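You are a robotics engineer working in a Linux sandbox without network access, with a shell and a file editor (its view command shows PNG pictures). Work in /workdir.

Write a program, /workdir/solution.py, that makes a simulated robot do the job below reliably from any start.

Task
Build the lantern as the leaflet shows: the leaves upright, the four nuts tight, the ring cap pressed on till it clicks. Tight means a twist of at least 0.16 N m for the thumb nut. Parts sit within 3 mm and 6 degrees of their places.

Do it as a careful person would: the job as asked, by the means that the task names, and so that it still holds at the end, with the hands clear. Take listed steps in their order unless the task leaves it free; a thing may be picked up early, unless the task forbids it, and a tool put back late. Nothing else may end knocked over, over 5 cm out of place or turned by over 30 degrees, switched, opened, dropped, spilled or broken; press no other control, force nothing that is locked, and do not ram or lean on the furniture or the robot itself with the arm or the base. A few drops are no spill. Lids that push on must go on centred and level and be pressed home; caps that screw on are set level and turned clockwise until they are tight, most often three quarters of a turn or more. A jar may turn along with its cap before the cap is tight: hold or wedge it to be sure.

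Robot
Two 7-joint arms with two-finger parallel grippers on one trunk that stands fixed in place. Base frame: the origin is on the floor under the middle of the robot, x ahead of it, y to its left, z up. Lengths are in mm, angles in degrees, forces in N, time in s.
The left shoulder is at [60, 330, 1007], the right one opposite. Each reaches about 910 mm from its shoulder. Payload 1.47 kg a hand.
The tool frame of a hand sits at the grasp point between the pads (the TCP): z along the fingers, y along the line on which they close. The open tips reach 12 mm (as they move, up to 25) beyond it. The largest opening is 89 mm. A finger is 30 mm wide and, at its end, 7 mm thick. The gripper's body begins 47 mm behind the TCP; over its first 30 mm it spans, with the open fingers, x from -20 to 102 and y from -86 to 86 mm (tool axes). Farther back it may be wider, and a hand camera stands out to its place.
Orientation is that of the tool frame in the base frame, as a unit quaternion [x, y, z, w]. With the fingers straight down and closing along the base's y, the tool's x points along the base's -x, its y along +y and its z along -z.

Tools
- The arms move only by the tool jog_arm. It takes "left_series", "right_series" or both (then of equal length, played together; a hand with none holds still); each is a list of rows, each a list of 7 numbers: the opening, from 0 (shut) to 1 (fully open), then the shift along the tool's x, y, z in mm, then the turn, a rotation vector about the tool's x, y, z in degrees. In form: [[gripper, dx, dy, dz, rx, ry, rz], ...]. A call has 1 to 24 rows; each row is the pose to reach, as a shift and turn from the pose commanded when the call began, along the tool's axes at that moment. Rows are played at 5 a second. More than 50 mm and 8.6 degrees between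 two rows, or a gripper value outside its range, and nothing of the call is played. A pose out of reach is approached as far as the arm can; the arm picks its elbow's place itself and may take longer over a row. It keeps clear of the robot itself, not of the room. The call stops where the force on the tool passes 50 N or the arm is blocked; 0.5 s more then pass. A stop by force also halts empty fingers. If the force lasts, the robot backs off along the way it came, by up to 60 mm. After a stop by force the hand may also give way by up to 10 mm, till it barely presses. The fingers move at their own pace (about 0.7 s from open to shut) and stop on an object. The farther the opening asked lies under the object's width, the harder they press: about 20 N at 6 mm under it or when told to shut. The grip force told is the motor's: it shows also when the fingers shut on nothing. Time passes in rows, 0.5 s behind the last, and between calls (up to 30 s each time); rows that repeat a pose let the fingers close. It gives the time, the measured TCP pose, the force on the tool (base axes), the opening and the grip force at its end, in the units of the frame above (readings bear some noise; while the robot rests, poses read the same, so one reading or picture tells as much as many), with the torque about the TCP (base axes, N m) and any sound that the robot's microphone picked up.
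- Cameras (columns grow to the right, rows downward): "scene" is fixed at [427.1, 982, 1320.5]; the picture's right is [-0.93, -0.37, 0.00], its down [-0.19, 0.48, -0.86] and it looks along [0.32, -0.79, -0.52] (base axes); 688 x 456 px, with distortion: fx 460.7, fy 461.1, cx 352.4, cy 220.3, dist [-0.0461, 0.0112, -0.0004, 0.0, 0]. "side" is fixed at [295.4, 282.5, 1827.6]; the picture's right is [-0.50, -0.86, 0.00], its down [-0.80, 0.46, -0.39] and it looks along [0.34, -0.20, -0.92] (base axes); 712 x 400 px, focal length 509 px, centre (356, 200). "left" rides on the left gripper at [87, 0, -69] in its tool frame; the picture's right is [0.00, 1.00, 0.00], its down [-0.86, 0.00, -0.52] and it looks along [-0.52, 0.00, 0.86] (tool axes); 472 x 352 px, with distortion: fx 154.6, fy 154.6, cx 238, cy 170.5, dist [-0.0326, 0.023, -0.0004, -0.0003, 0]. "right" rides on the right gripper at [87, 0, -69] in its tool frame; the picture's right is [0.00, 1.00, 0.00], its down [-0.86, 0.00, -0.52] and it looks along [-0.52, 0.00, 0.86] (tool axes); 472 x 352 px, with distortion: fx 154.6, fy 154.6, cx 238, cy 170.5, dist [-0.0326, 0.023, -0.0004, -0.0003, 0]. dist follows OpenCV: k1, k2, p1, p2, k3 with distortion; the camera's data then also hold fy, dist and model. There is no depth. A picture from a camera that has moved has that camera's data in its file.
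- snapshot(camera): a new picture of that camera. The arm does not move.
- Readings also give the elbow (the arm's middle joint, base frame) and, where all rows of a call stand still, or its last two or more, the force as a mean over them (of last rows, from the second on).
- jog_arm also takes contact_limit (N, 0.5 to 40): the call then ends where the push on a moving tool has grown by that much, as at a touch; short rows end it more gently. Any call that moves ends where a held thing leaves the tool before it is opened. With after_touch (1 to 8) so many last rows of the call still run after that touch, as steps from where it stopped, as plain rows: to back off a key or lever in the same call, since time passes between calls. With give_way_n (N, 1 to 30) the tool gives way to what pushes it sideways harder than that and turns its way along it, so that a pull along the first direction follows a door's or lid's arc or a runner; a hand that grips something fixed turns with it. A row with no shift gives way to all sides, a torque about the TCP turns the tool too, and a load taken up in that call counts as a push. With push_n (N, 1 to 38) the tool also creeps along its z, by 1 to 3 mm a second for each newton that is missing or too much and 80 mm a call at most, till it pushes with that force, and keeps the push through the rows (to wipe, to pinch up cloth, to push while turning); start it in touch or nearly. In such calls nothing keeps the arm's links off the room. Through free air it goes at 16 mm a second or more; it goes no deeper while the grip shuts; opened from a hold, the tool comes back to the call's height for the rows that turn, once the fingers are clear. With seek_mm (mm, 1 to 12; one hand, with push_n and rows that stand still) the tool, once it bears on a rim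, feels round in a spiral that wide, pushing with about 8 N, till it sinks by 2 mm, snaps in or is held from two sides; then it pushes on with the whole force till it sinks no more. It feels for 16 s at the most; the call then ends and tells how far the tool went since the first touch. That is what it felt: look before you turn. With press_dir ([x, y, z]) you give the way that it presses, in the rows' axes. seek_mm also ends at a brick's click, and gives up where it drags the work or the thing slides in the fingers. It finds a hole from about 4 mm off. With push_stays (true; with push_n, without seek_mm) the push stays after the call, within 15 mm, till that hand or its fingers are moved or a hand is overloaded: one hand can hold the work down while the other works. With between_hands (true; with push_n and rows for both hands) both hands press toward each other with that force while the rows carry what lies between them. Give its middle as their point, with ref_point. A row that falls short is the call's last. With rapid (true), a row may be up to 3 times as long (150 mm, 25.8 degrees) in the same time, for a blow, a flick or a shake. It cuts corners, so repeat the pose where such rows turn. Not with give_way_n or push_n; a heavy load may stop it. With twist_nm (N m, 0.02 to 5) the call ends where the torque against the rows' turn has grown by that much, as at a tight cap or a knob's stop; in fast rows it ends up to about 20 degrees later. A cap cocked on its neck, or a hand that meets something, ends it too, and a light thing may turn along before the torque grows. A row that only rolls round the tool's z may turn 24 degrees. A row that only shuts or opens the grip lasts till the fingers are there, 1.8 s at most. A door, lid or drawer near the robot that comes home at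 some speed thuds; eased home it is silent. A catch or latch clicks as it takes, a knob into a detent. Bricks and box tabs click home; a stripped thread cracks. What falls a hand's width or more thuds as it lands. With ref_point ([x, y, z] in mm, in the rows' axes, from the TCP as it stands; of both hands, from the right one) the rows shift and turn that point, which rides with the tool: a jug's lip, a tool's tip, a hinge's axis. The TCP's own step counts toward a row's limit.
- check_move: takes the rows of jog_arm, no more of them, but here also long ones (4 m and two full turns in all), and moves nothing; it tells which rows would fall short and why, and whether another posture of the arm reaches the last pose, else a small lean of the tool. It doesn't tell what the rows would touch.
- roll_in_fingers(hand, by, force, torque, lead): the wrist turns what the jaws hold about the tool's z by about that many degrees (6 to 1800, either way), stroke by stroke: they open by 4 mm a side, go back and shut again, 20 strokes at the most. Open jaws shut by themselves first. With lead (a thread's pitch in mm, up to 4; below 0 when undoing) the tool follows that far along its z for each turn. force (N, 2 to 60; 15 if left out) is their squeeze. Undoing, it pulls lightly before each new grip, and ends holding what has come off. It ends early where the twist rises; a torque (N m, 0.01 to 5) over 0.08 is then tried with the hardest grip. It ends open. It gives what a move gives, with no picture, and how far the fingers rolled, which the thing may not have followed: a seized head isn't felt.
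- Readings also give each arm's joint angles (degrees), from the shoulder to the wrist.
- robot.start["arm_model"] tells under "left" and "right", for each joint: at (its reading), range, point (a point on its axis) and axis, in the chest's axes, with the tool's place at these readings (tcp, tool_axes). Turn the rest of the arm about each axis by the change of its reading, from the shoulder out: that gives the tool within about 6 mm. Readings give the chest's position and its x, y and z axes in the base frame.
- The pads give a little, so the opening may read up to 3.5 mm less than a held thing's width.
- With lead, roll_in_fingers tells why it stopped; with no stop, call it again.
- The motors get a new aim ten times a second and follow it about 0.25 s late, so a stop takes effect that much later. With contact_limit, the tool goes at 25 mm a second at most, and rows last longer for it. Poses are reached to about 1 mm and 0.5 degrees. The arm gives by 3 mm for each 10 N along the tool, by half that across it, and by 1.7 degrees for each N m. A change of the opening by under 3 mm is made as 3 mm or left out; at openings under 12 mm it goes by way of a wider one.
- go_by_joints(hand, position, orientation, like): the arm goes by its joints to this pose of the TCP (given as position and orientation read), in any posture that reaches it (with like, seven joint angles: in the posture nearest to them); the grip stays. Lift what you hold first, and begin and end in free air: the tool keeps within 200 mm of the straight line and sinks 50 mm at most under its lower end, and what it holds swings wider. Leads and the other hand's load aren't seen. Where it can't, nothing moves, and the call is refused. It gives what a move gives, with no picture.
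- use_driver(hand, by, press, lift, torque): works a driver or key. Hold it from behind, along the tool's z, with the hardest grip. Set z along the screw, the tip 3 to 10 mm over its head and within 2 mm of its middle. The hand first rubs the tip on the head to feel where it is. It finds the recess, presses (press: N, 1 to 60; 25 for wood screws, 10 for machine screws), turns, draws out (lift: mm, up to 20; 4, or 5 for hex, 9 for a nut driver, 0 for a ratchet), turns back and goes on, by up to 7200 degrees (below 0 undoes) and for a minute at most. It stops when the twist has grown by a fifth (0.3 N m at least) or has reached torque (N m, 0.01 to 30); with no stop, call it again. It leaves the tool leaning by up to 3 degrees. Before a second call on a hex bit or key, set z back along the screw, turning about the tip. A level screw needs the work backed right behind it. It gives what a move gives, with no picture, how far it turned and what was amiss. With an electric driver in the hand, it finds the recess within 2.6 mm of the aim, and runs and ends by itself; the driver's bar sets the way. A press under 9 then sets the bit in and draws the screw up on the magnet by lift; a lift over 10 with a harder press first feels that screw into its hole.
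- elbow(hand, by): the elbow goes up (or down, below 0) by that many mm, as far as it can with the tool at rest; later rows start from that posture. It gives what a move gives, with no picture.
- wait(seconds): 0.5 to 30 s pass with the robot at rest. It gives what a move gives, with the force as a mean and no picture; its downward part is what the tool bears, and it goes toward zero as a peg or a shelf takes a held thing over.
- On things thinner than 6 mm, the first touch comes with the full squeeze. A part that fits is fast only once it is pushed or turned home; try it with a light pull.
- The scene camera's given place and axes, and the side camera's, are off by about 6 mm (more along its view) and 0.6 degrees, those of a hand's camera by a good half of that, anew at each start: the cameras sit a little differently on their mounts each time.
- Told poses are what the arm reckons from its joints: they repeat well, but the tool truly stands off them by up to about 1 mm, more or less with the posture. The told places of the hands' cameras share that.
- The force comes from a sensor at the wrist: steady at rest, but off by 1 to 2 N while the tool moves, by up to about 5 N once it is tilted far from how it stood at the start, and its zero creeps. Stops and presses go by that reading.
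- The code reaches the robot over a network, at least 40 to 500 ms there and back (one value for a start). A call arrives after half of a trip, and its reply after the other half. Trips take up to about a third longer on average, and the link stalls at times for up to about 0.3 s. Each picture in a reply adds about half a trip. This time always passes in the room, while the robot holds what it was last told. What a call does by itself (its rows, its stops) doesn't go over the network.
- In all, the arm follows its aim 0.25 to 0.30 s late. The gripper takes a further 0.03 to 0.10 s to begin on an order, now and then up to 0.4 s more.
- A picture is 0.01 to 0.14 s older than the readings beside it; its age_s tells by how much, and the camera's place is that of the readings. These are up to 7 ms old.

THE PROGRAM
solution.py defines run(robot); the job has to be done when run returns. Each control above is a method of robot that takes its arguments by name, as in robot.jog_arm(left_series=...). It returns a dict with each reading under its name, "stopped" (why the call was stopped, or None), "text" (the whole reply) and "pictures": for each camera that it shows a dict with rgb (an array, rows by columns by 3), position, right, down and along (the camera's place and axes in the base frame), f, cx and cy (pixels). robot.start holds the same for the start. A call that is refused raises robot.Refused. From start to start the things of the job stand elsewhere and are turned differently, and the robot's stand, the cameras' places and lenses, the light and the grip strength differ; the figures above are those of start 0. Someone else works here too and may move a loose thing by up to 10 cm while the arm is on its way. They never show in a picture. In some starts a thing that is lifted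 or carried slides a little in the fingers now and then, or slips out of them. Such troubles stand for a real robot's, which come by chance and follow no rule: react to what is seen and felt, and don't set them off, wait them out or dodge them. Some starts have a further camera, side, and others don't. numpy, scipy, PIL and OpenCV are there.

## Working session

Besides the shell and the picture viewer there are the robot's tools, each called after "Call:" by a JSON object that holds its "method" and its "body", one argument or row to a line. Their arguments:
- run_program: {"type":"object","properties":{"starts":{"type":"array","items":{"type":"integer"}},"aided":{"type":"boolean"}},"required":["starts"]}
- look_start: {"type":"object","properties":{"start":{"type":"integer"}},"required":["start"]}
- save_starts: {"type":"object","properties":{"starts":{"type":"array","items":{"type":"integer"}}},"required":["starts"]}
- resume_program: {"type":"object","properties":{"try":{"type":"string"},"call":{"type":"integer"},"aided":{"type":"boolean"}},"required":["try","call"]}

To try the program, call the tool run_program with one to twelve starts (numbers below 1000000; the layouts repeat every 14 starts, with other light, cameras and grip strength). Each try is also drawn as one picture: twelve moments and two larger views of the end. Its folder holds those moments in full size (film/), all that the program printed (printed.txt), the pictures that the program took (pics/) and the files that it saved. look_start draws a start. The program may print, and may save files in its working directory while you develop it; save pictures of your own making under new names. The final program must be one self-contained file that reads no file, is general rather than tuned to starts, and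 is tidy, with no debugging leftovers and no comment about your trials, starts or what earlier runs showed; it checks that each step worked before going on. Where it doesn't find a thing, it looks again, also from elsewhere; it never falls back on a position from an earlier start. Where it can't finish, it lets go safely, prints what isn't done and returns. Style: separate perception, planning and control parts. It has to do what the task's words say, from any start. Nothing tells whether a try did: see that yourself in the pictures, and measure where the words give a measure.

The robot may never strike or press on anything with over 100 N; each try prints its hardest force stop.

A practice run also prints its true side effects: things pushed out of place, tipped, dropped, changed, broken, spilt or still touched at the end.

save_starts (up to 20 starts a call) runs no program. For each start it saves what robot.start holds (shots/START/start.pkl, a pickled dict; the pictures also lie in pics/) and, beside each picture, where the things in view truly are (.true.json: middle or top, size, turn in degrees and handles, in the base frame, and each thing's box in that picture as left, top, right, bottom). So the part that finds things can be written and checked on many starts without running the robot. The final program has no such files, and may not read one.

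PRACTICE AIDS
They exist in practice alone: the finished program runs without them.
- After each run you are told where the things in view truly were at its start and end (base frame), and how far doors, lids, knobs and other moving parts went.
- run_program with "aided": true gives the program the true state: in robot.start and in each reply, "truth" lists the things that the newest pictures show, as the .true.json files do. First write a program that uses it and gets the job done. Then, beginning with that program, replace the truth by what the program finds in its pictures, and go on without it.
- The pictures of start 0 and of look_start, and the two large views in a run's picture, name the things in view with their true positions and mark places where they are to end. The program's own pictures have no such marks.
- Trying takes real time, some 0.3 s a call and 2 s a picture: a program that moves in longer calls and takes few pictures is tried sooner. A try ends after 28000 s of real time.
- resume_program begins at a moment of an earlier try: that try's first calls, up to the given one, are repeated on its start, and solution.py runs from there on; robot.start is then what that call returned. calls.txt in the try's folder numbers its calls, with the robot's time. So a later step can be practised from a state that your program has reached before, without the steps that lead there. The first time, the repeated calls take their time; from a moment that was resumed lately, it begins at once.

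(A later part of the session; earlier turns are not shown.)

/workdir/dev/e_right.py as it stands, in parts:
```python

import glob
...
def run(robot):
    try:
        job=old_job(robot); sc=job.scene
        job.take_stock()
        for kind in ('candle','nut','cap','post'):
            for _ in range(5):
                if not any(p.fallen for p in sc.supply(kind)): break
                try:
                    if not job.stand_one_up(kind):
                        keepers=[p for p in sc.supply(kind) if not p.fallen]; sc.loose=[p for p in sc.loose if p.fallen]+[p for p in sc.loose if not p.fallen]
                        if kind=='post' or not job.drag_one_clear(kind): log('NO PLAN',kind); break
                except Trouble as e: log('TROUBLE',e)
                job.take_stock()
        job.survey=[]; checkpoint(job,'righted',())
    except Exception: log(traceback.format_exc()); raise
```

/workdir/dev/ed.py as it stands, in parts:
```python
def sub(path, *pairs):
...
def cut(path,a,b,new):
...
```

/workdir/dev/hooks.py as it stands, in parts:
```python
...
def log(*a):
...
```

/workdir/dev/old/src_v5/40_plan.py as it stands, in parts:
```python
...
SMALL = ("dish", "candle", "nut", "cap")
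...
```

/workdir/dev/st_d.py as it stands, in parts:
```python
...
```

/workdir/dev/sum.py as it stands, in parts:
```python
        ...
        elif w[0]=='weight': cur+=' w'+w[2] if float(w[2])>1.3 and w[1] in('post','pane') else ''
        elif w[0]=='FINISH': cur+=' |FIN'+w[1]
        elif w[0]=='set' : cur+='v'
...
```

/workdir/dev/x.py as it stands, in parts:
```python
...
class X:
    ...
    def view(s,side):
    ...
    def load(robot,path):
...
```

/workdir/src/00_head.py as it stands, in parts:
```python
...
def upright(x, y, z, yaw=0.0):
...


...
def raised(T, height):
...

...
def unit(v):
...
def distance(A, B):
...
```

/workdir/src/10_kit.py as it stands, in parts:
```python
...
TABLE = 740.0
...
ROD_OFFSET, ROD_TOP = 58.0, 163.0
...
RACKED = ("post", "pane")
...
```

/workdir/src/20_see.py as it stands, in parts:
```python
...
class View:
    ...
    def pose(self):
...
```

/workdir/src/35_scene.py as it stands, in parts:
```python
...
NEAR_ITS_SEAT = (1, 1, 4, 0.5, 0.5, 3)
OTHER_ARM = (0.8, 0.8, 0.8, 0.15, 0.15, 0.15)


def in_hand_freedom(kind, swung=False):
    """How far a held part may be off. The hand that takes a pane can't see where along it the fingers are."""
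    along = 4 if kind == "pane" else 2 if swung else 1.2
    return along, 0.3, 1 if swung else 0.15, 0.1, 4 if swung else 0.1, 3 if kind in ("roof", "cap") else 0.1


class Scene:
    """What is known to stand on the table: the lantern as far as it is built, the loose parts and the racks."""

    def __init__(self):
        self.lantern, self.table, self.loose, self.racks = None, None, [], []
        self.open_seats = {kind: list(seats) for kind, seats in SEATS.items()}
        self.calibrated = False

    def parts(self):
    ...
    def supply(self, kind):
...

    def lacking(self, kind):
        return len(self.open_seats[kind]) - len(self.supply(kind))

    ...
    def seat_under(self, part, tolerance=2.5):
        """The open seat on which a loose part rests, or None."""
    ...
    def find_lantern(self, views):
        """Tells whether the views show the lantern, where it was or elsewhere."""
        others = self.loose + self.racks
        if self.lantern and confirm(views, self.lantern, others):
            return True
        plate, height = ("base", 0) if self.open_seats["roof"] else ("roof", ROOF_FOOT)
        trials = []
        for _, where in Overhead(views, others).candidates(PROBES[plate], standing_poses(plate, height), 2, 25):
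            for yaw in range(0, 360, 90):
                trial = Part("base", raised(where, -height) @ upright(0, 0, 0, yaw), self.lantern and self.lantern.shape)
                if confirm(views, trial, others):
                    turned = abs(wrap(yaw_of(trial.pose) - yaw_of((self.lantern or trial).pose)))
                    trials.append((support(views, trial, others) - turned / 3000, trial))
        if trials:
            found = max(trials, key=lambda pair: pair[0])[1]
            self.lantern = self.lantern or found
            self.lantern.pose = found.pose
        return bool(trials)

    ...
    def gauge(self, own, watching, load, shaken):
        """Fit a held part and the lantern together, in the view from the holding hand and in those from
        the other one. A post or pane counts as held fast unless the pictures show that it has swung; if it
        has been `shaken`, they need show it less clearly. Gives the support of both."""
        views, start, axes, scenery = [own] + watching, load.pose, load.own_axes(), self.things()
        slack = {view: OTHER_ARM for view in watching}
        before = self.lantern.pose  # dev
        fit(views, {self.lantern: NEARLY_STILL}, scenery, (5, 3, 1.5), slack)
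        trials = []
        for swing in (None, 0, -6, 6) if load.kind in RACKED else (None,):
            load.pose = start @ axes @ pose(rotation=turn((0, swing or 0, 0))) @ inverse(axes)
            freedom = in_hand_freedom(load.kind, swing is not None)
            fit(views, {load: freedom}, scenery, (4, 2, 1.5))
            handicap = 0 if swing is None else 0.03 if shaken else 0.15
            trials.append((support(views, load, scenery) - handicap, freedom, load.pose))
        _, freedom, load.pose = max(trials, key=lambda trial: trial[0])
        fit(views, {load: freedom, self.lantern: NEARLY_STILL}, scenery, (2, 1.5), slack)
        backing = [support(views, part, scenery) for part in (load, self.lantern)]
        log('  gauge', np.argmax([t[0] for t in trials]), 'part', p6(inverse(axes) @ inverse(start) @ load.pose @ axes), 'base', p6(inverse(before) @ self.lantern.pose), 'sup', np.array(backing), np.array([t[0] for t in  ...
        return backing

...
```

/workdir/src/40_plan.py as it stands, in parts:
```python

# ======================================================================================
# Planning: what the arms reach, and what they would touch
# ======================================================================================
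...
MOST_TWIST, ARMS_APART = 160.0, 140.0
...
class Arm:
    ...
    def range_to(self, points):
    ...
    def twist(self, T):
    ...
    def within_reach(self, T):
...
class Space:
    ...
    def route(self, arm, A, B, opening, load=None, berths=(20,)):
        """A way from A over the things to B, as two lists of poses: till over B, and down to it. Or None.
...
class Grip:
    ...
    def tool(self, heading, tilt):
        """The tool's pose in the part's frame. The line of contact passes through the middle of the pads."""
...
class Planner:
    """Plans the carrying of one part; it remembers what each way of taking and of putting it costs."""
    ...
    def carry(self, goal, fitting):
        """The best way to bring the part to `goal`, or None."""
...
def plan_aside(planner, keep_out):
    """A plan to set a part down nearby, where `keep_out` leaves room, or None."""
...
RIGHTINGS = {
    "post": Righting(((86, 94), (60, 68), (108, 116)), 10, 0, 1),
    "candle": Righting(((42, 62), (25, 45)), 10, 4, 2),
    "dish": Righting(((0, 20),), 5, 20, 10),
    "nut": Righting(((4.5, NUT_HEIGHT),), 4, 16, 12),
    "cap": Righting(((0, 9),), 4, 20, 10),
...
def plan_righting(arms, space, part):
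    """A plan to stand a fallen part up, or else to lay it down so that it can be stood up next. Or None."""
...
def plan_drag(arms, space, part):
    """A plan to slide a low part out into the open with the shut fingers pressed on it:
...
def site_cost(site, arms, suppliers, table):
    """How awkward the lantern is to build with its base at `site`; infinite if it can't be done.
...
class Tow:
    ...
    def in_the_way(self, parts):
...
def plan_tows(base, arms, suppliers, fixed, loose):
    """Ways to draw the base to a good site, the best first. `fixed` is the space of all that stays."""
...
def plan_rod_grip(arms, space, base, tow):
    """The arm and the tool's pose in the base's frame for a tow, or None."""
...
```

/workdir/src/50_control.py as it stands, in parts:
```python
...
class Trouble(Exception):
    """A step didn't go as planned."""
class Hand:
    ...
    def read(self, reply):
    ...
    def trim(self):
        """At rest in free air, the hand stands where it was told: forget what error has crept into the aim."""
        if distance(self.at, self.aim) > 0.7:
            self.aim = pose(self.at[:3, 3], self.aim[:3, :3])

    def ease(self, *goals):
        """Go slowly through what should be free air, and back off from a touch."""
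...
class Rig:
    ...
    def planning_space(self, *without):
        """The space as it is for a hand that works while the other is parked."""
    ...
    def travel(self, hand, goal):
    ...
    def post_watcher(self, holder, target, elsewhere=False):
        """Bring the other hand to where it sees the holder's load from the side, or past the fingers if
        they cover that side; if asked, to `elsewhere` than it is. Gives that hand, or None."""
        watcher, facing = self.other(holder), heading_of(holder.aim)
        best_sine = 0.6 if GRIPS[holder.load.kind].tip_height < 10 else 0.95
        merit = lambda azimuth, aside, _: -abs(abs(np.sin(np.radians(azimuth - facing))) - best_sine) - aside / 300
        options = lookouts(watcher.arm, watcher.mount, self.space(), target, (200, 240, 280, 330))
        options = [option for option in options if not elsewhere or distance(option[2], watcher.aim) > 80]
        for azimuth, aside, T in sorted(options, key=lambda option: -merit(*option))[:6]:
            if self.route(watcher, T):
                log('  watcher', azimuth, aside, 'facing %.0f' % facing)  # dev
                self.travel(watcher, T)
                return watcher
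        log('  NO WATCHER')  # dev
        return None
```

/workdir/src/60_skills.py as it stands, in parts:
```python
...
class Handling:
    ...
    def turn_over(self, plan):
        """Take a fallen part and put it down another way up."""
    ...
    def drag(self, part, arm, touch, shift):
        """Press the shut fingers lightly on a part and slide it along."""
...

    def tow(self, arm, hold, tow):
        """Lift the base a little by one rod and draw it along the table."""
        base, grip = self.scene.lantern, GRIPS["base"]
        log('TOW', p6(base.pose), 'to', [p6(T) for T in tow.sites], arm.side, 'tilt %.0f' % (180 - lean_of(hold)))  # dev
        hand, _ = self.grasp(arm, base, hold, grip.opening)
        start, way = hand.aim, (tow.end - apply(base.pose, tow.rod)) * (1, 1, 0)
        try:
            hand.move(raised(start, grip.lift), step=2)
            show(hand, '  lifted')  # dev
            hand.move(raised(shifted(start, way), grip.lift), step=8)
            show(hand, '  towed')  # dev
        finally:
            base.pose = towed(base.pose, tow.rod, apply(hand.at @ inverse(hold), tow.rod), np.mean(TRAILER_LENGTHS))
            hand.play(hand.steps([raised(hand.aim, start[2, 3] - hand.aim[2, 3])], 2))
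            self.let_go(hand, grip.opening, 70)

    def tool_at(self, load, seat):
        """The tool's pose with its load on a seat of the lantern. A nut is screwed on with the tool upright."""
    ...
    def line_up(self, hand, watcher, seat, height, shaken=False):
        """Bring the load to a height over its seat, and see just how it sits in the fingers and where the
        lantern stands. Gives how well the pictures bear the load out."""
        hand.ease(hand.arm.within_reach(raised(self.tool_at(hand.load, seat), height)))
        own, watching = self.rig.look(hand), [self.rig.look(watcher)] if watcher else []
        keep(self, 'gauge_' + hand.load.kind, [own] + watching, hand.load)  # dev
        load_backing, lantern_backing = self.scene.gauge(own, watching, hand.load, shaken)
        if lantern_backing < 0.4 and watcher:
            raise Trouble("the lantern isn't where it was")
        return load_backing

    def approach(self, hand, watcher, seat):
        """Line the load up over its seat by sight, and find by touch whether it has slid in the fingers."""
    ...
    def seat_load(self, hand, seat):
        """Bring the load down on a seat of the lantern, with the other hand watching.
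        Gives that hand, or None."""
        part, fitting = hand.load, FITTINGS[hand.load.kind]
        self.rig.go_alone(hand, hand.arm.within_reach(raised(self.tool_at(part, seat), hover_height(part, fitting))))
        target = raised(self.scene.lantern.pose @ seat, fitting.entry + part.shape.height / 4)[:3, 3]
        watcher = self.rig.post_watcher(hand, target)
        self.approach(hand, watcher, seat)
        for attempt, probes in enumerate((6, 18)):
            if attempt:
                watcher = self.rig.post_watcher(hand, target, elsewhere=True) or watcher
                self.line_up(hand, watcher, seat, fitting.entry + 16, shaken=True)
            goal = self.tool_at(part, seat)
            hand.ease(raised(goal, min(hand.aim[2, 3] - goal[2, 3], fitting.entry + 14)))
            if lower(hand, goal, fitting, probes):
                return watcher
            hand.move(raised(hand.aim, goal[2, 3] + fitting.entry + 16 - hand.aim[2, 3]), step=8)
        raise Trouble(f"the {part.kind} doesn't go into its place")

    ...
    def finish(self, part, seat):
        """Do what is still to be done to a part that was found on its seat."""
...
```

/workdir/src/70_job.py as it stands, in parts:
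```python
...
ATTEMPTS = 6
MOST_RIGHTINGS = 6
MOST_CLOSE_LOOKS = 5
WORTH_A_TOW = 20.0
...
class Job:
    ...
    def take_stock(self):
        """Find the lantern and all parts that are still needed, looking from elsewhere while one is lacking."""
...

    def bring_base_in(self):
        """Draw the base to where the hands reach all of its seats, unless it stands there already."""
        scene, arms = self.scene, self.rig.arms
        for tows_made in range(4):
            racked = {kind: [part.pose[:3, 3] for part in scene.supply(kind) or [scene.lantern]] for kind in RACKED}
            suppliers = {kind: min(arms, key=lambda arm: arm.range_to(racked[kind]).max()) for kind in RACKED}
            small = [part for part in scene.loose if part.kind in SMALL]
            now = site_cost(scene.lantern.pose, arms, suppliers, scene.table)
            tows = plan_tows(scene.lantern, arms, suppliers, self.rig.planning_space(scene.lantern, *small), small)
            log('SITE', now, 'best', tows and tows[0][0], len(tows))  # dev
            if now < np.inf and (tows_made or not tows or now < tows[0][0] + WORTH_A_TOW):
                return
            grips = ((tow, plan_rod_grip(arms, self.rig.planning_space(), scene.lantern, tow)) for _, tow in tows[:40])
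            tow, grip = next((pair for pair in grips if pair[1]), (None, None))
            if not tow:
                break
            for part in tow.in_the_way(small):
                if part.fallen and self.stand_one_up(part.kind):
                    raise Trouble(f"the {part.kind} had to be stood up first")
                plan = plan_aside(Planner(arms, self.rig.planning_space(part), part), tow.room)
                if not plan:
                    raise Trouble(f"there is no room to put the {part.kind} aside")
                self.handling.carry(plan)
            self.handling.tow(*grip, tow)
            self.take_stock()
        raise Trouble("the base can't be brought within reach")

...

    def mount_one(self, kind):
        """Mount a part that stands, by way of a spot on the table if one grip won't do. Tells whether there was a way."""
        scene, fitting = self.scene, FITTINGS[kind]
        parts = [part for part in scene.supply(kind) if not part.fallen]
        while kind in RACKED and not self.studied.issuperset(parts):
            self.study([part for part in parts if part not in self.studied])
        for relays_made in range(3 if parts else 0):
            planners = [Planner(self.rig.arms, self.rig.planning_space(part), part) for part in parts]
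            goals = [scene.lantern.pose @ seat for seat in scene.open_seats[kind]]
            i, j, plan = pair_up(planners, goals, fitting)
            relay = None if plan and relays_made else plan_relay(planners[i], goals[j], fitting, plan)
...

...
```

```bash
cd /workdir && cp -r src dev/old/src_v6 && python3 - <<'E'
exec(open('dev/ed.py').read())
cut('35_scene.py','def in_hand_freedom','class Scene:','''def in_hand_freedom(kind, swung=False):
    """How far a held part may be off."""
    return 3 if swung else 1.2, 0.3, 1 if swung else 0.15, 0.1, 4 if swung else 0.1, 3 if kind in ("roof", "cap") else 0.1


def side_share(tool, eye):
    """How squarely what a hand holds is seen from the side: 1 along the line on which the fingers close, 0 across it."""
    return abs(unit((eye[:3, 3] - tool[:3, 3]) * (1, 1, 0)) @ tool[:3, 1])


''')
sub('35_scene.py',
('''the other one. A post or pane counts as held fast unless the pictures show that it has swung; if it
        has been `shaken`, they need show it less clearly. Gives the support of both."""''',
'''the other one. A post or pane counts as held fast unless a view from its side shows that it has swung;
        if it has been `shaken`, that need show less clearly. Gives the support of both."""'''),
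('''        trials = []
        for swing in (None, 0, -6, 6) if load.kind in RACKED else (None,):
''','''        trials, from_side = [], any(side_share(own.tools[load.hand], view.pose) > SIDE_ON for view in watching)
        for swing in (None, 0, -6, 6) if load.kind in RACKED and from_side else (None,):
'''),
("OTHER_ARM = (0.8, 0.8, 0.8, 0.15, 0.15, 0.15)\n","OTHER_ARM = (0.8, 0.8, 0.8, 0.15, 0.15, 0.15)\nSIDE_ON = 0.6\n"))
sub('40_plan.py',
('''# ======================================================================================
# Planning: where the base should stand''','''def side_on_poses(arm, T, load, eye):
    """Poses of the tool near T, with its load lifted over the rods and turned so that `eye` sees it from the side."""
    foot = (T @ load.pose)[:3, 3]
    for angle in sorted(range(-90, 91, 10), key=abs):
        turned = arm.within_reach(upright(*foot[:2], TABLE + ROD_TOP + 37, angle) @ pose(-foot) @ T)
        if side_share(turned, eye) > SIDE_ON + 0.15 and abs(arm.twist(T) + angle) < MOST_TWIST:
            yield turned


# ======================================================================================
# Planning: where the base should stand'''))
sub('50_control.py',
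("        if distance(self.at, self.aim) > 0.7:\n","        if distance(self.at, self.aim) > 0.25:\n"),
('''        log('  NO WATCHER')  # dev
        return None
''','''        log('  NO WATCHER')  # dev
        return None

    def show_side(self, holder, watcher):
        """Turn the holder's load so that the watcher sees it from the side, if need be. Tells whether it was turned."""
        eye = watcher.aim @ watcher.mount
        for T in side_on_poses(holder.arm, holder.aim, holder.load, eye) if side_share(holder.aim, eye) < SIDE_ON + 0.05 else ():
            if self.route(holder, T):
                log('  turned', '%.2f -> %.2f' % (side_share(holder.aim, eye), side_share(T, eye)))  # dev
                self.travel(holder, T)
                return True
        return False
'''))
sub('60_skills.py',
('''        hand.ease(hand.arm.within_reach(raised(self.tool_at(hand.load, seat), height)))
        own, watching''','''        over_seat = lambda: hand.arm.within_reach(raised(self.tool_at(hand.load, seat), height))
        hand.ease(over_seat())
        turned = shaken and watcher and hand.load.kind in RACKED and self.rig.show_side(hand, watcher)
        own, watching'''),
('''            raise Trouble("the lantern isn't where it was")
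        return load_backing''','''            raise Trouble("the lantern isn't where it was")
        if turned:
            self.rig.travel(hand, over_seat())
        return load_backing'''),
("enumerate((6, 18)):","enumerate((6, 18, 18)):"),
('''            hand.ease(raised(goal, min(hand.aim[2, 3] - goal[2, 3], fitting.entry + 14)))
''','''            hand.ease(raised(goal, min(hand.aim[2, 3] - goal[2, 3], fitting.entry + 14)), raised(goal, fitting.entry + 6))
'''))
cut('70_job.py','    def bring_base_in(self):','    def mount_one(','''    def choose_tow(self, needed_only):
        """The best tow of the base that a hand can make, with the arm and its hold; None if the base may stay."""
        scene, arms = self.scene, self.rig.arms
        racked = {kind: [part.pose[:3, 3] for part in scene.supply(kind) or [scene.lantern]] for kind in RACKED}
        suppliers = {kind: min(arms, key=lambda arm: arm.range_to(racked[kind]).max()) for kind in RACKED}
        now = site_cost(scene.lantern.pose, arms, suppliers, scene.table)
        if needed_only and now < np.inf:
            return None
        tows = plan_tows(scene.lantern, arms, suppliers, self.rig.planning_space(scene.lantern, *scene.small()), scene.small())
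        log('SITE', now, 'best', tows and tows[0][0], len(tows))  # dev
        for cost, tow in tows[:40]:
            grip = cost + WORTH_A_TOW < now and plan_rod_grip(arms, self.rig.planning_space(), scene.lantern, tow)
            if grip:
                return (tow, *grip)
        if now == np.inf:
            raise Trouble("the base can't be brought within reach")
        return None

    def bring_base_in(self):
        """Draw the base to where the hands reach all of its seats, unless it stands there already."""
        towed_once = False
        for _ in range(MOST_DETOURS):
            choice = self.choose_tow(needed_only=towed_once)
            if not choice:
                return
            if self.clear_lane(choice[0]):
                self.handling.tow(*choice)
                towed_once = True
            self.take_stock()
        raise Trouble("the base doesn't come within reach")

    def clear_lane(self, tow):
        """Put the small parts aside that are in the way of a tow. If one has fallen, see to that first and tell
        that the lane isn't clear yet."""
        parts = tow.in_the_way(self.scene.small())
        fallen = [part for part in parts if part.fallen]
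        if self.stand_one_up(fallen) or self.drag_one_clear(fallen):
            return False
        for part in parts:
            plan = not part.fallen and plan_aside(Planner(self.rig.arms, self.rig.planning_space(part), part), tow.room)
            if plan:
                self.handling.carry(plan)
            elif self.drag_one_clear([part]):
                return False
            else:
                raise Trouble(f"the {part.kind} can't be put aside")
        return True

    def fit_one(self, kind):
        """Mount one more part of a kind. What has fallen is stood up first."""
        scene = self.scene
        for _ in range(MOST_DETOURS):
            if not scene.open_seats[kind]:
                return
            for part in scene.supply(kind):
                if scene.seat_under(part) is not None:
                    return self.handling.finish(part, scene.seat_under(part))
            if not self.stand_one_up(scene.supply(kind)):
                if self.mount_one(kind):
                    return
                if not self.drag_one_clear(scene.supply(kind)):
                    break
            self.take_stock()
        raise Trouble(f"there is no way to bring the {kind} to its place" if scene.supply(kind) else f"no {kind} is to be found")

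    def stand_one_up(self, parts):
        """Stand a fallen one of these parts up, or get it one step nearer to that. Tells whether one could be taken."""
        for part in parts:
            plan = part.fallen and part.kind in RIGHTINGS and plan_righting(self.rig.arms, self.rig.planning_space(part), part)
            if plan:
                self.handling.turn_over(plan)
                return True
        return False

    def drag_one_clear(self, parts):
        """Slide one of these parts, which the fingers can't get round, out into the open. Tells whether there was one."""
        for part in parts:
            plan = (part.fallen or part.kind in ("nut", "dish")) and plan_drag(self.rig.arms, self.rig.planning_space(part), part)
            if plan:
                self.handling.drag(part, *plan)
                return True
        return False

''')
sub('70_job.py',("MOST_RIGHTINGS = 6","MOST_DETOURS = 6"))
sub('60_skills.py',("    def tow(self, arm, hold, tow):","    def tow(self, tow, arm, hold):"))
sub('35_scene.py',('''    def lacking(self, kind):''','''    def small(self):
        return [part for part in self.loose if part.kind in SMALL]

    def lacking(self, kind):'''))
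sub('/workdir/dev/e_right.py',("job.stand_one_up(kind)","job.stand_one_up(sc.supply(kind))"),("job.drag_one_clear(kind)","job.drag_one_clear(sc.supply(kind))"))
sub('/workdir/dev/sum.py',("        elif w[0]=='FINISH'","        elif w[0]=='turned': cur+=' turn'+w[1]\n        elif w[0] in('EXAMINE','DRAG'): cur+=' %s%s%s'%(w[0][:2],w[1][:3],w[-1])\n        elif w[0]=='FINISH'"))
E
export OMP_NUM_THREADS=1; python3 dev/dry.py 1 8; echo 'NOTABLE_SLIDE=-5' > dev/e_shaken.py; dev/build.sh dev dev/e_shaken.py
```

```text
1 OK 19s [inf/71] nutL>/4 nutR>/3 canL>/0 TOWL(597,142,-17) disL/14 canL/8 posR12/22 posR24/17 posR42/34 posR>/4 posL/6 panL6/17 panL6/10 panL12/18 panL6/9 rooR18/14 nutL/16 nutL/16 nutL/17 nutL/19 capL/2
8 OK 23s [inf/175] disL>/3 nutL12>/10 nutR>/5 nutL>/2 TOWL(606,57,43) disL/15 canL/13 posR/10 posR/7 posR24/15 posR24/18 panL6/13 panL12/24 panL6/25 panL6/8 rooR6/7 nutL/16 nutL/17 nutR/17 nutR30>/19 nutL/28 capL/2
2671 solution.py
```

Call:
{"method": "run_program", "body": {
  "starts": [25,60,14],
  "aided": true
}}

```text
start 25: the program ran to its end; ended at 2496 s after 903 calls; force stops 0; side effects: none; picture: runs/021_start25/film.png
truly, at the start (base frame, mm): lantern base middle [799.0, 147.0, 822.0], turned 0.0 degrees; candle dish middle [543.0, 138.0, 750.0], turned 79.0 degrees; lantern candle middle [599.0, 386.0, 778.0], turned -65.0 degrees; corner post middle [530.0, -159.0, 808.0], turned 98.0 degrees; leaf pane middle [752.0, 471.0, 805.0], turned -11.0 degrees; corner post middle [540.0, -225.0, 808.0], turned 98.0 degrees; leaf pane middle [743.0, 423.0, 805.0], turned -11.0 degrees; corner post middle [604.0, -149.0, 808.0], turned 98.0 degrees; leaf pane middle [734.0, 376.0, 805.0], turned -11.0 degrees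; corner post middle [613.0, -214.0, 808.0], turned 98.0 degrees; leaf pane middle [726.0, 329.0, 805.0], turned -11.0 degrees; lantern roof middle [897.0, -91.0, 774.0], turned 170.0 degrees; ring cap middle [629.0, 603.0, 767.0], turned 88.0 degrees; thumb nut middle [679.0, 243.0, 748.0], turned 92.0 degrees; thumb nut middle [546.0, 65.0, 748.0], turned 166.0 degrees; thumb nut middle [592.0, 220.0, 748.0], turned -64.0 degrees
truly, at the end (base frame, mm): lantern base middle [576.0, 39.0, 822.0], turned -15.0 degrees; candle dish middle [577.0, 38.0, 767.0], turned 79.0 degrees; corner post middle [617.0, -33.0, 819.0], turned 75.0 degrees; leaf pane middle [632.0, 23.0, 821.0], turned -105.0 degrees; corner post middle [505.0, -2.0, 819.0], turned -17.0 degrees; leaf pane middle [592.0, 94.0, 821.0], turned -15.0 degrees; corner post middle [647.0, 79.0, 819.0], turned 164.0 degrees; leaf pane middle [561.0, -18.0, 821.0], turned -15.0 degrees; corner post middle [535.0, 110.0, 819.0], turned -106.0 degrees; leaf pane middle [521.0, 54.0, 821.0], turned -105.0 degrees; lantern roof middle [576.0, 38.0, 916.0], turned 165.0 degrees; ring cap middle [576.0, 38.0, 969.0], turned 75.0 degrees; thumb nut middle [505.0, -2.0, 899.0], turned 37.0 degrees; thumb nut middle [648.0, 79.0, 899.0], turned 111.0 degrees; thumb nut middle [536.0, 110.0, 899.0], turned -102.0 degrees; thumb nut middle [617.0, -32.0, 899.0], turned 173.0 degrees
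The lantern is built.

start 60: the program ran to its end; ended at 2607 s after 888 calls; force stops 0; side effects: none; picture: runs/021_start60/film.png
truly, at the start (base frame, mm): lantern base middle [787.0, 31.0, 822.0], turned -33.0 degrees; candle dish middle [511.0, 160.0, 750.0], turned 10.0 degrees; lantern candle middle [708.0, 453.0, 778.0], turned 122.0 degrees; corner post middle [617.0, -406.0, 808.0], turned 99.0 degrees; leaf pane middle [671.0, 346.0, 805.0], turned -11.0 degrees; corner post middle [627.0, -471.0, 808.0], turned 99.0 degrees; leaf pane middle [662.0, 299.0, 805.0], turned -11.0 degrees; corner post middle [691.0, -394.0, 808.0], turned 99.0 degrees; leaf pane middle [653.0, 252.0, 805.0], turned -11.0 degrees; corner post middle [700.0, -460.0, 808.0], turned 99.0 degrees; leaf pane middle [643.0, 205.0, 805.0], turned -11.0 degrees; lantern roof middle [596.0, -224.0, 774.0], turned -89.0 degrees; ring cap middle [564.0, 520.0, 767.0], turned 99.0 degrees; thumb nut middle [610.0, 27.0, 748.0], turned 142.0 degrees; thumb nut middle [537.0, 41.0, 748.0], turned -133.0 degrees; thumb nut middle [759.0, -133.0, 748.0], turned 56.0 degrees
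truly, at the end (base frame, mm): lantern base middle [573.0, 34.0, 822.0], turned -44.0 degrees; candle dish middle [573.0, 34.0, 767.0], turned -20.0 degrees; lantern candle middle [573.0, 34.0, 799.0], turned 58.0 degrees; corner post middle [575.0, -48.0, 819.0], turned 46.0 degrees; leaf pane middle [531.0, 74.0, 821.0], turned 46.0 degrees; corner post middle [571.0, 116.0, 819.0], turned -133.0 degrees; leaf pane middle [613.0, 76.0, 821.0], turned -44.0 degrees; corner post middle [491.0, 32.0, 819.0], turned -44.0 degrees; leaf pane middle [533.0, -8.0, 821.0], turned -44.0 degrees; corner post middle [655.0, 36.0, 819.0], turned 137.0 degrees; leaf pane middle [615.0, -6.0, 821.0], turned 46.0 degrees; lantern roof middle [573.0, 35.0, 916.0], turned -44.0 degrees; ring cap middle [573.0, 35.0, 969.0], turned 47.0 degrees; thumb nut middle [571.0, 116.0, 899.0], turned -1.0 degrees; thumb nut middle [491.0, 33.0, 899.0], turned 139.0 degrees; thumb nut middle [655.0, 36.0, 899.0], turned 25.0 degrees
The lantern is built.

start 14: the program ran to its end; ended at 2645 s after 909 calls; force stops 0; side effects: none; picture: runs/021_start14/film.png
truly, at the start (base frame, mm): lantern base middle [777.0, 70.0, 822.0], turned 174.0 degrees; candle dish middle [630.0, 553.0, 750.0], turned 82.0 degrees; lantern candle middle [540.0, 83.0, 778.0], turned -55.0 degrees; corner post middle [597.0, -260.0, 808.0], turned 68.0 degrees; leaf pane middle [697.0, 452.0, 805.0], turned -3.0 degrees; corner post middle [572.0, -321.0, 808.0], turned 68.0 degrees; leaf pane middle [694.0, 404.0, 805.0], turned -3.0 degrees; corner post middle [665.0, -288.0, 808.0], turned 68.0 degrees; leaf pane middle [691.0, 356.0, 805.0], turned -3.0 degrees; corner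 post middle [641.0, -349.0, 808.0], turned 68.0 degrees; leaf pane middle [688.0, 308.0, 805.0], turned -3.0 degrees; lantern roof middle [638.0, -131.0, 774.0], turned -93.0 degrees; ring cap middle [732.0, 220.0, 767.0], turned 34.0 degrees; thumb nut middle [860.0, 219.0, 748.0], turned -4.0 degrees; thumb nut middle [581.0, 206.0, 748.0], turned 79.0 degrees; thumb nut middle [605.0, 32.0, 748.0], turned 179.0 degrees
truly, at the end (base frame, mm): lantern base middle [590.0, 128.0, 822.0], turned 129.0 degrees; candle dish middle [590.0, 127.0, 767.0], turned 19.0 degrees; lantern candle middle [590.0, 128.0, 799.0], turned -78.0 degrees; corner post middle [598.0, 210.0, 819.0], turned -140.0 degrees; leaf pane middle [626.0, 82.0, 821.0], turned 39.0 degrees; corner post middle [508.0, 136.0, 819.0], turned -52.0 degrees; leaf pane middle [545.0, 91.0, 821.0], turned -51.0 degrees; corner post middle [671.0, 120.0, 819.0], turned 129.0 degrees; leaf pane middle [636.0, 164.0, 821.0], turned -51.0 degrees; corner post middle [581.0, 46.0, 819.0], turned 39.0 degrees; leaf pane middle [553.0, 172.0, 821.0], turned 39.0 degrees; lantern roof middle [590.0, 128.0, 916.0], turned -51.0 degrees; ring cap middle [590.0, 128.0, 969.0], turned -55.0 degrees; thumb nut middle [671.0, 120.0, 899.0], turned 8.0 degrees; thumb nut middle [508.0, 136.0, 899.0], turned 61.0 degrees; thumb nut middle [581.0, 46.0, 899.0], turned 142.0 degrees
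The lantern is built.
```

```bash
cd /workdir; python3 dev/sum.py 021 | cut -c1-1500; python3 dev/st_d.py 021; python3 dev/st_g.py 021
```

```text
# 021_start14 |nutL -1v |nutL 1v |canL !LOST l t 170.9 [541.2 82.6 935.2] d [-0.4 0.5 0.08] F [-0.3 0.5 0.2] M !!(c01 v004 Trouble('the candle has left the fingers')) EXcan0 |canL 3v |TOWR18 |disL 0 |canL 0 |posR6 1 !off |posR turn0.41 6s 1 |posR30 f18.4 30s 0 |posR30 !off f3.3 1 v034:seen0.27 !off |panL 0 |panL 17s 0 |panL f7.7 v045:g1(5,1,1°|80,65) 67s 30s 0 |panL ?pane0.49 0 |rooR12 0 |nutL 4 5 4 0 T22 |nutL ?nut0.05 !!(c15 v058 Trouble("the nut isn't where it was")) EXnut0 |nutL 5 5 4 2 0 !off T22 |nutR 5 5 5 5 0 T22 |nutL30 0v |nutL 2 0 T22 |capL v071:g0(-1,0,-0°|35,73) 0 snap-0.7
# 021_start25 |disL 0v |nutR -1v |nutL 0v |TOWL18 |disL 1 0 |canL 0 |posR 33s 0 |posR6 0 |posR6 65s 21s 2 v028:seen0.23 !off |posL18 f2.2 14s 3 1 |panL turn0.26 2 |panL6 v038:g1(0,-4,0°|86,70) v039:g1(0,-4,0°|88,70) 0 |panL6 120 120 0 |panL12 0 |rooR48 !off 0s 0 !off |nutL !LOST l t 1227.3 [679.5 243.1 914.4] d [-0.5 1. -0.06] F [-0.2 0.2 -0.3 !!(c13 v053 Trouble('the nut has left the fingers')) EXnut0 |nutL 2s 0s 2 0 T22 |nutL 0s 0 T22 |nutL 3s 0s 0 T22 |nutR !LOST r t 2073.0 [ 705.8 -180.7 955.8] d [ 0. 0. -0.04] F [ 0.6 0.9 -0. !!(c17 v064 Trouble('the nut has left the fingers')) EXnut0 |nutR 4s 4 5 5 4 0 T22 |capL v070:g0(-2,-0,0°|38,68) 0 snap0.1 !off
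# 021_start60 |disL 0v |nutL 0v |nutL 0v |TOWL12 |disL 3s 0 |canL 0 |posR f14.6 0 |posR 146 146 146 146 146 142s 0s 0 |posR12 0 v028:seen0.22 |posR18 !off f6.2 126 38s 2 1 !off !off |panL !off 0 |panL 0 |panL 119 121 119 120 119 119 120 120 121 1 |panL 119 0 |rooR 16 2 |nutL 4 5 5 4 0 T22 |nutL 5 5 5s 4s 3s 0 T22 |nutR 5 6 6 5 4 3 0 T22 |nutR12 0v |nutL 0 T22 |capL 5 6 6 5s 0 snap-0.4
dish 3 |d| pct 50/75/90/max [0.76 1.29 1.61 1.83] held at entry 0 d of those []
candle 3 |d| pct 50/75/90/max [0.77 0.93 1.03 1.09] held at entry 0 d of those []
post 12 |d| pct 50/75/90/max [0.42 0.61 0.85 0.95] held at entry 1 d of those [0.3]
pane 12 |d| pct 50/75/90/max [0.57 0.77 1.17 1.2 ] held at entry 3 d of those [0.7 0.7 0.6]
roof 3 |d| pct 50/75/90/max [0.15 0.36 0.48 0.57] held at entry 0 d of those []
nut 12 |d| pct 50/75/90/max [0.62 0.68 0.81 1.01] held at entry 7 d of those [0.8 0.7 0.8 0.2 0.6 0.3 0.4]
pane sine, shift along, swing, err along, err across, feel, first h
[[  0.3   0.7   0.7   0.8   0.9   0.9   0.9   0.9   0.9   1.    1.    1. ]
 [ -2.2  -0.8  -1.2  -0.4  -0.3   0.5   2.8   2.3  -0.5  -0.3  -0.5   0.1]
 [  0.    0.    0.    0.    0.   -0.   -0.   -0.    0.    0.    0.    0.2]
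 [  0.1   0.6   0.3   0.8  -0.    1.7   3.9   2.9   0.9   0.7  -1.8  -1.2]
 [ -1.1  -0.8  -0.2   0.4  -1.9   0.1  -0.4  -1.7  -1.9  -0.9  -1.1  -0.7]
 [ -0.1   0.1   0.5   0.    0.6   0.3   7.7   0.4   0.    0.4  -0.1   0.5]
 [  2.2 119.  119.3  16.9   0.   -0.   66.9   0.5   0.1   0.1 119.9   0. ]]
post sine, shift along, swing, err along, err across, feel, first h
[[  0.4   0.7   0.7   0.9   0.9   1.    1.    1.    1.    1.    1.    1. ]
 [  0.6   0.7   0.2   0.4  -0.1  -1.2   0.5  -0.4   0.7   0.1   0.2  -0.1]
 [ -0.   -0.   -0.   -0.   -0.    0.   -0.   -0.    0.   -0.   -0.   -0. ]
 [  0.1   3.2   0.1   1.7   0.7  -1.1   0.8  -0.7   1.2  -0.1  -0.    0.4]
 [ -0.6   0.7   1.2   1.    0.1   1.6   0.9   0.4   0.3   0.3  -1.5   0.6]
 [ -0.1   0.9  -0.3  18.4   0.9  14.6   6.2   0.8  -0.    0.8   2.2   3.3]
 [  5.8  65.2 146.4  30.5   1.2  -0.1 126.5   0.   33.2  -0.2  13.7   1. ]]
```

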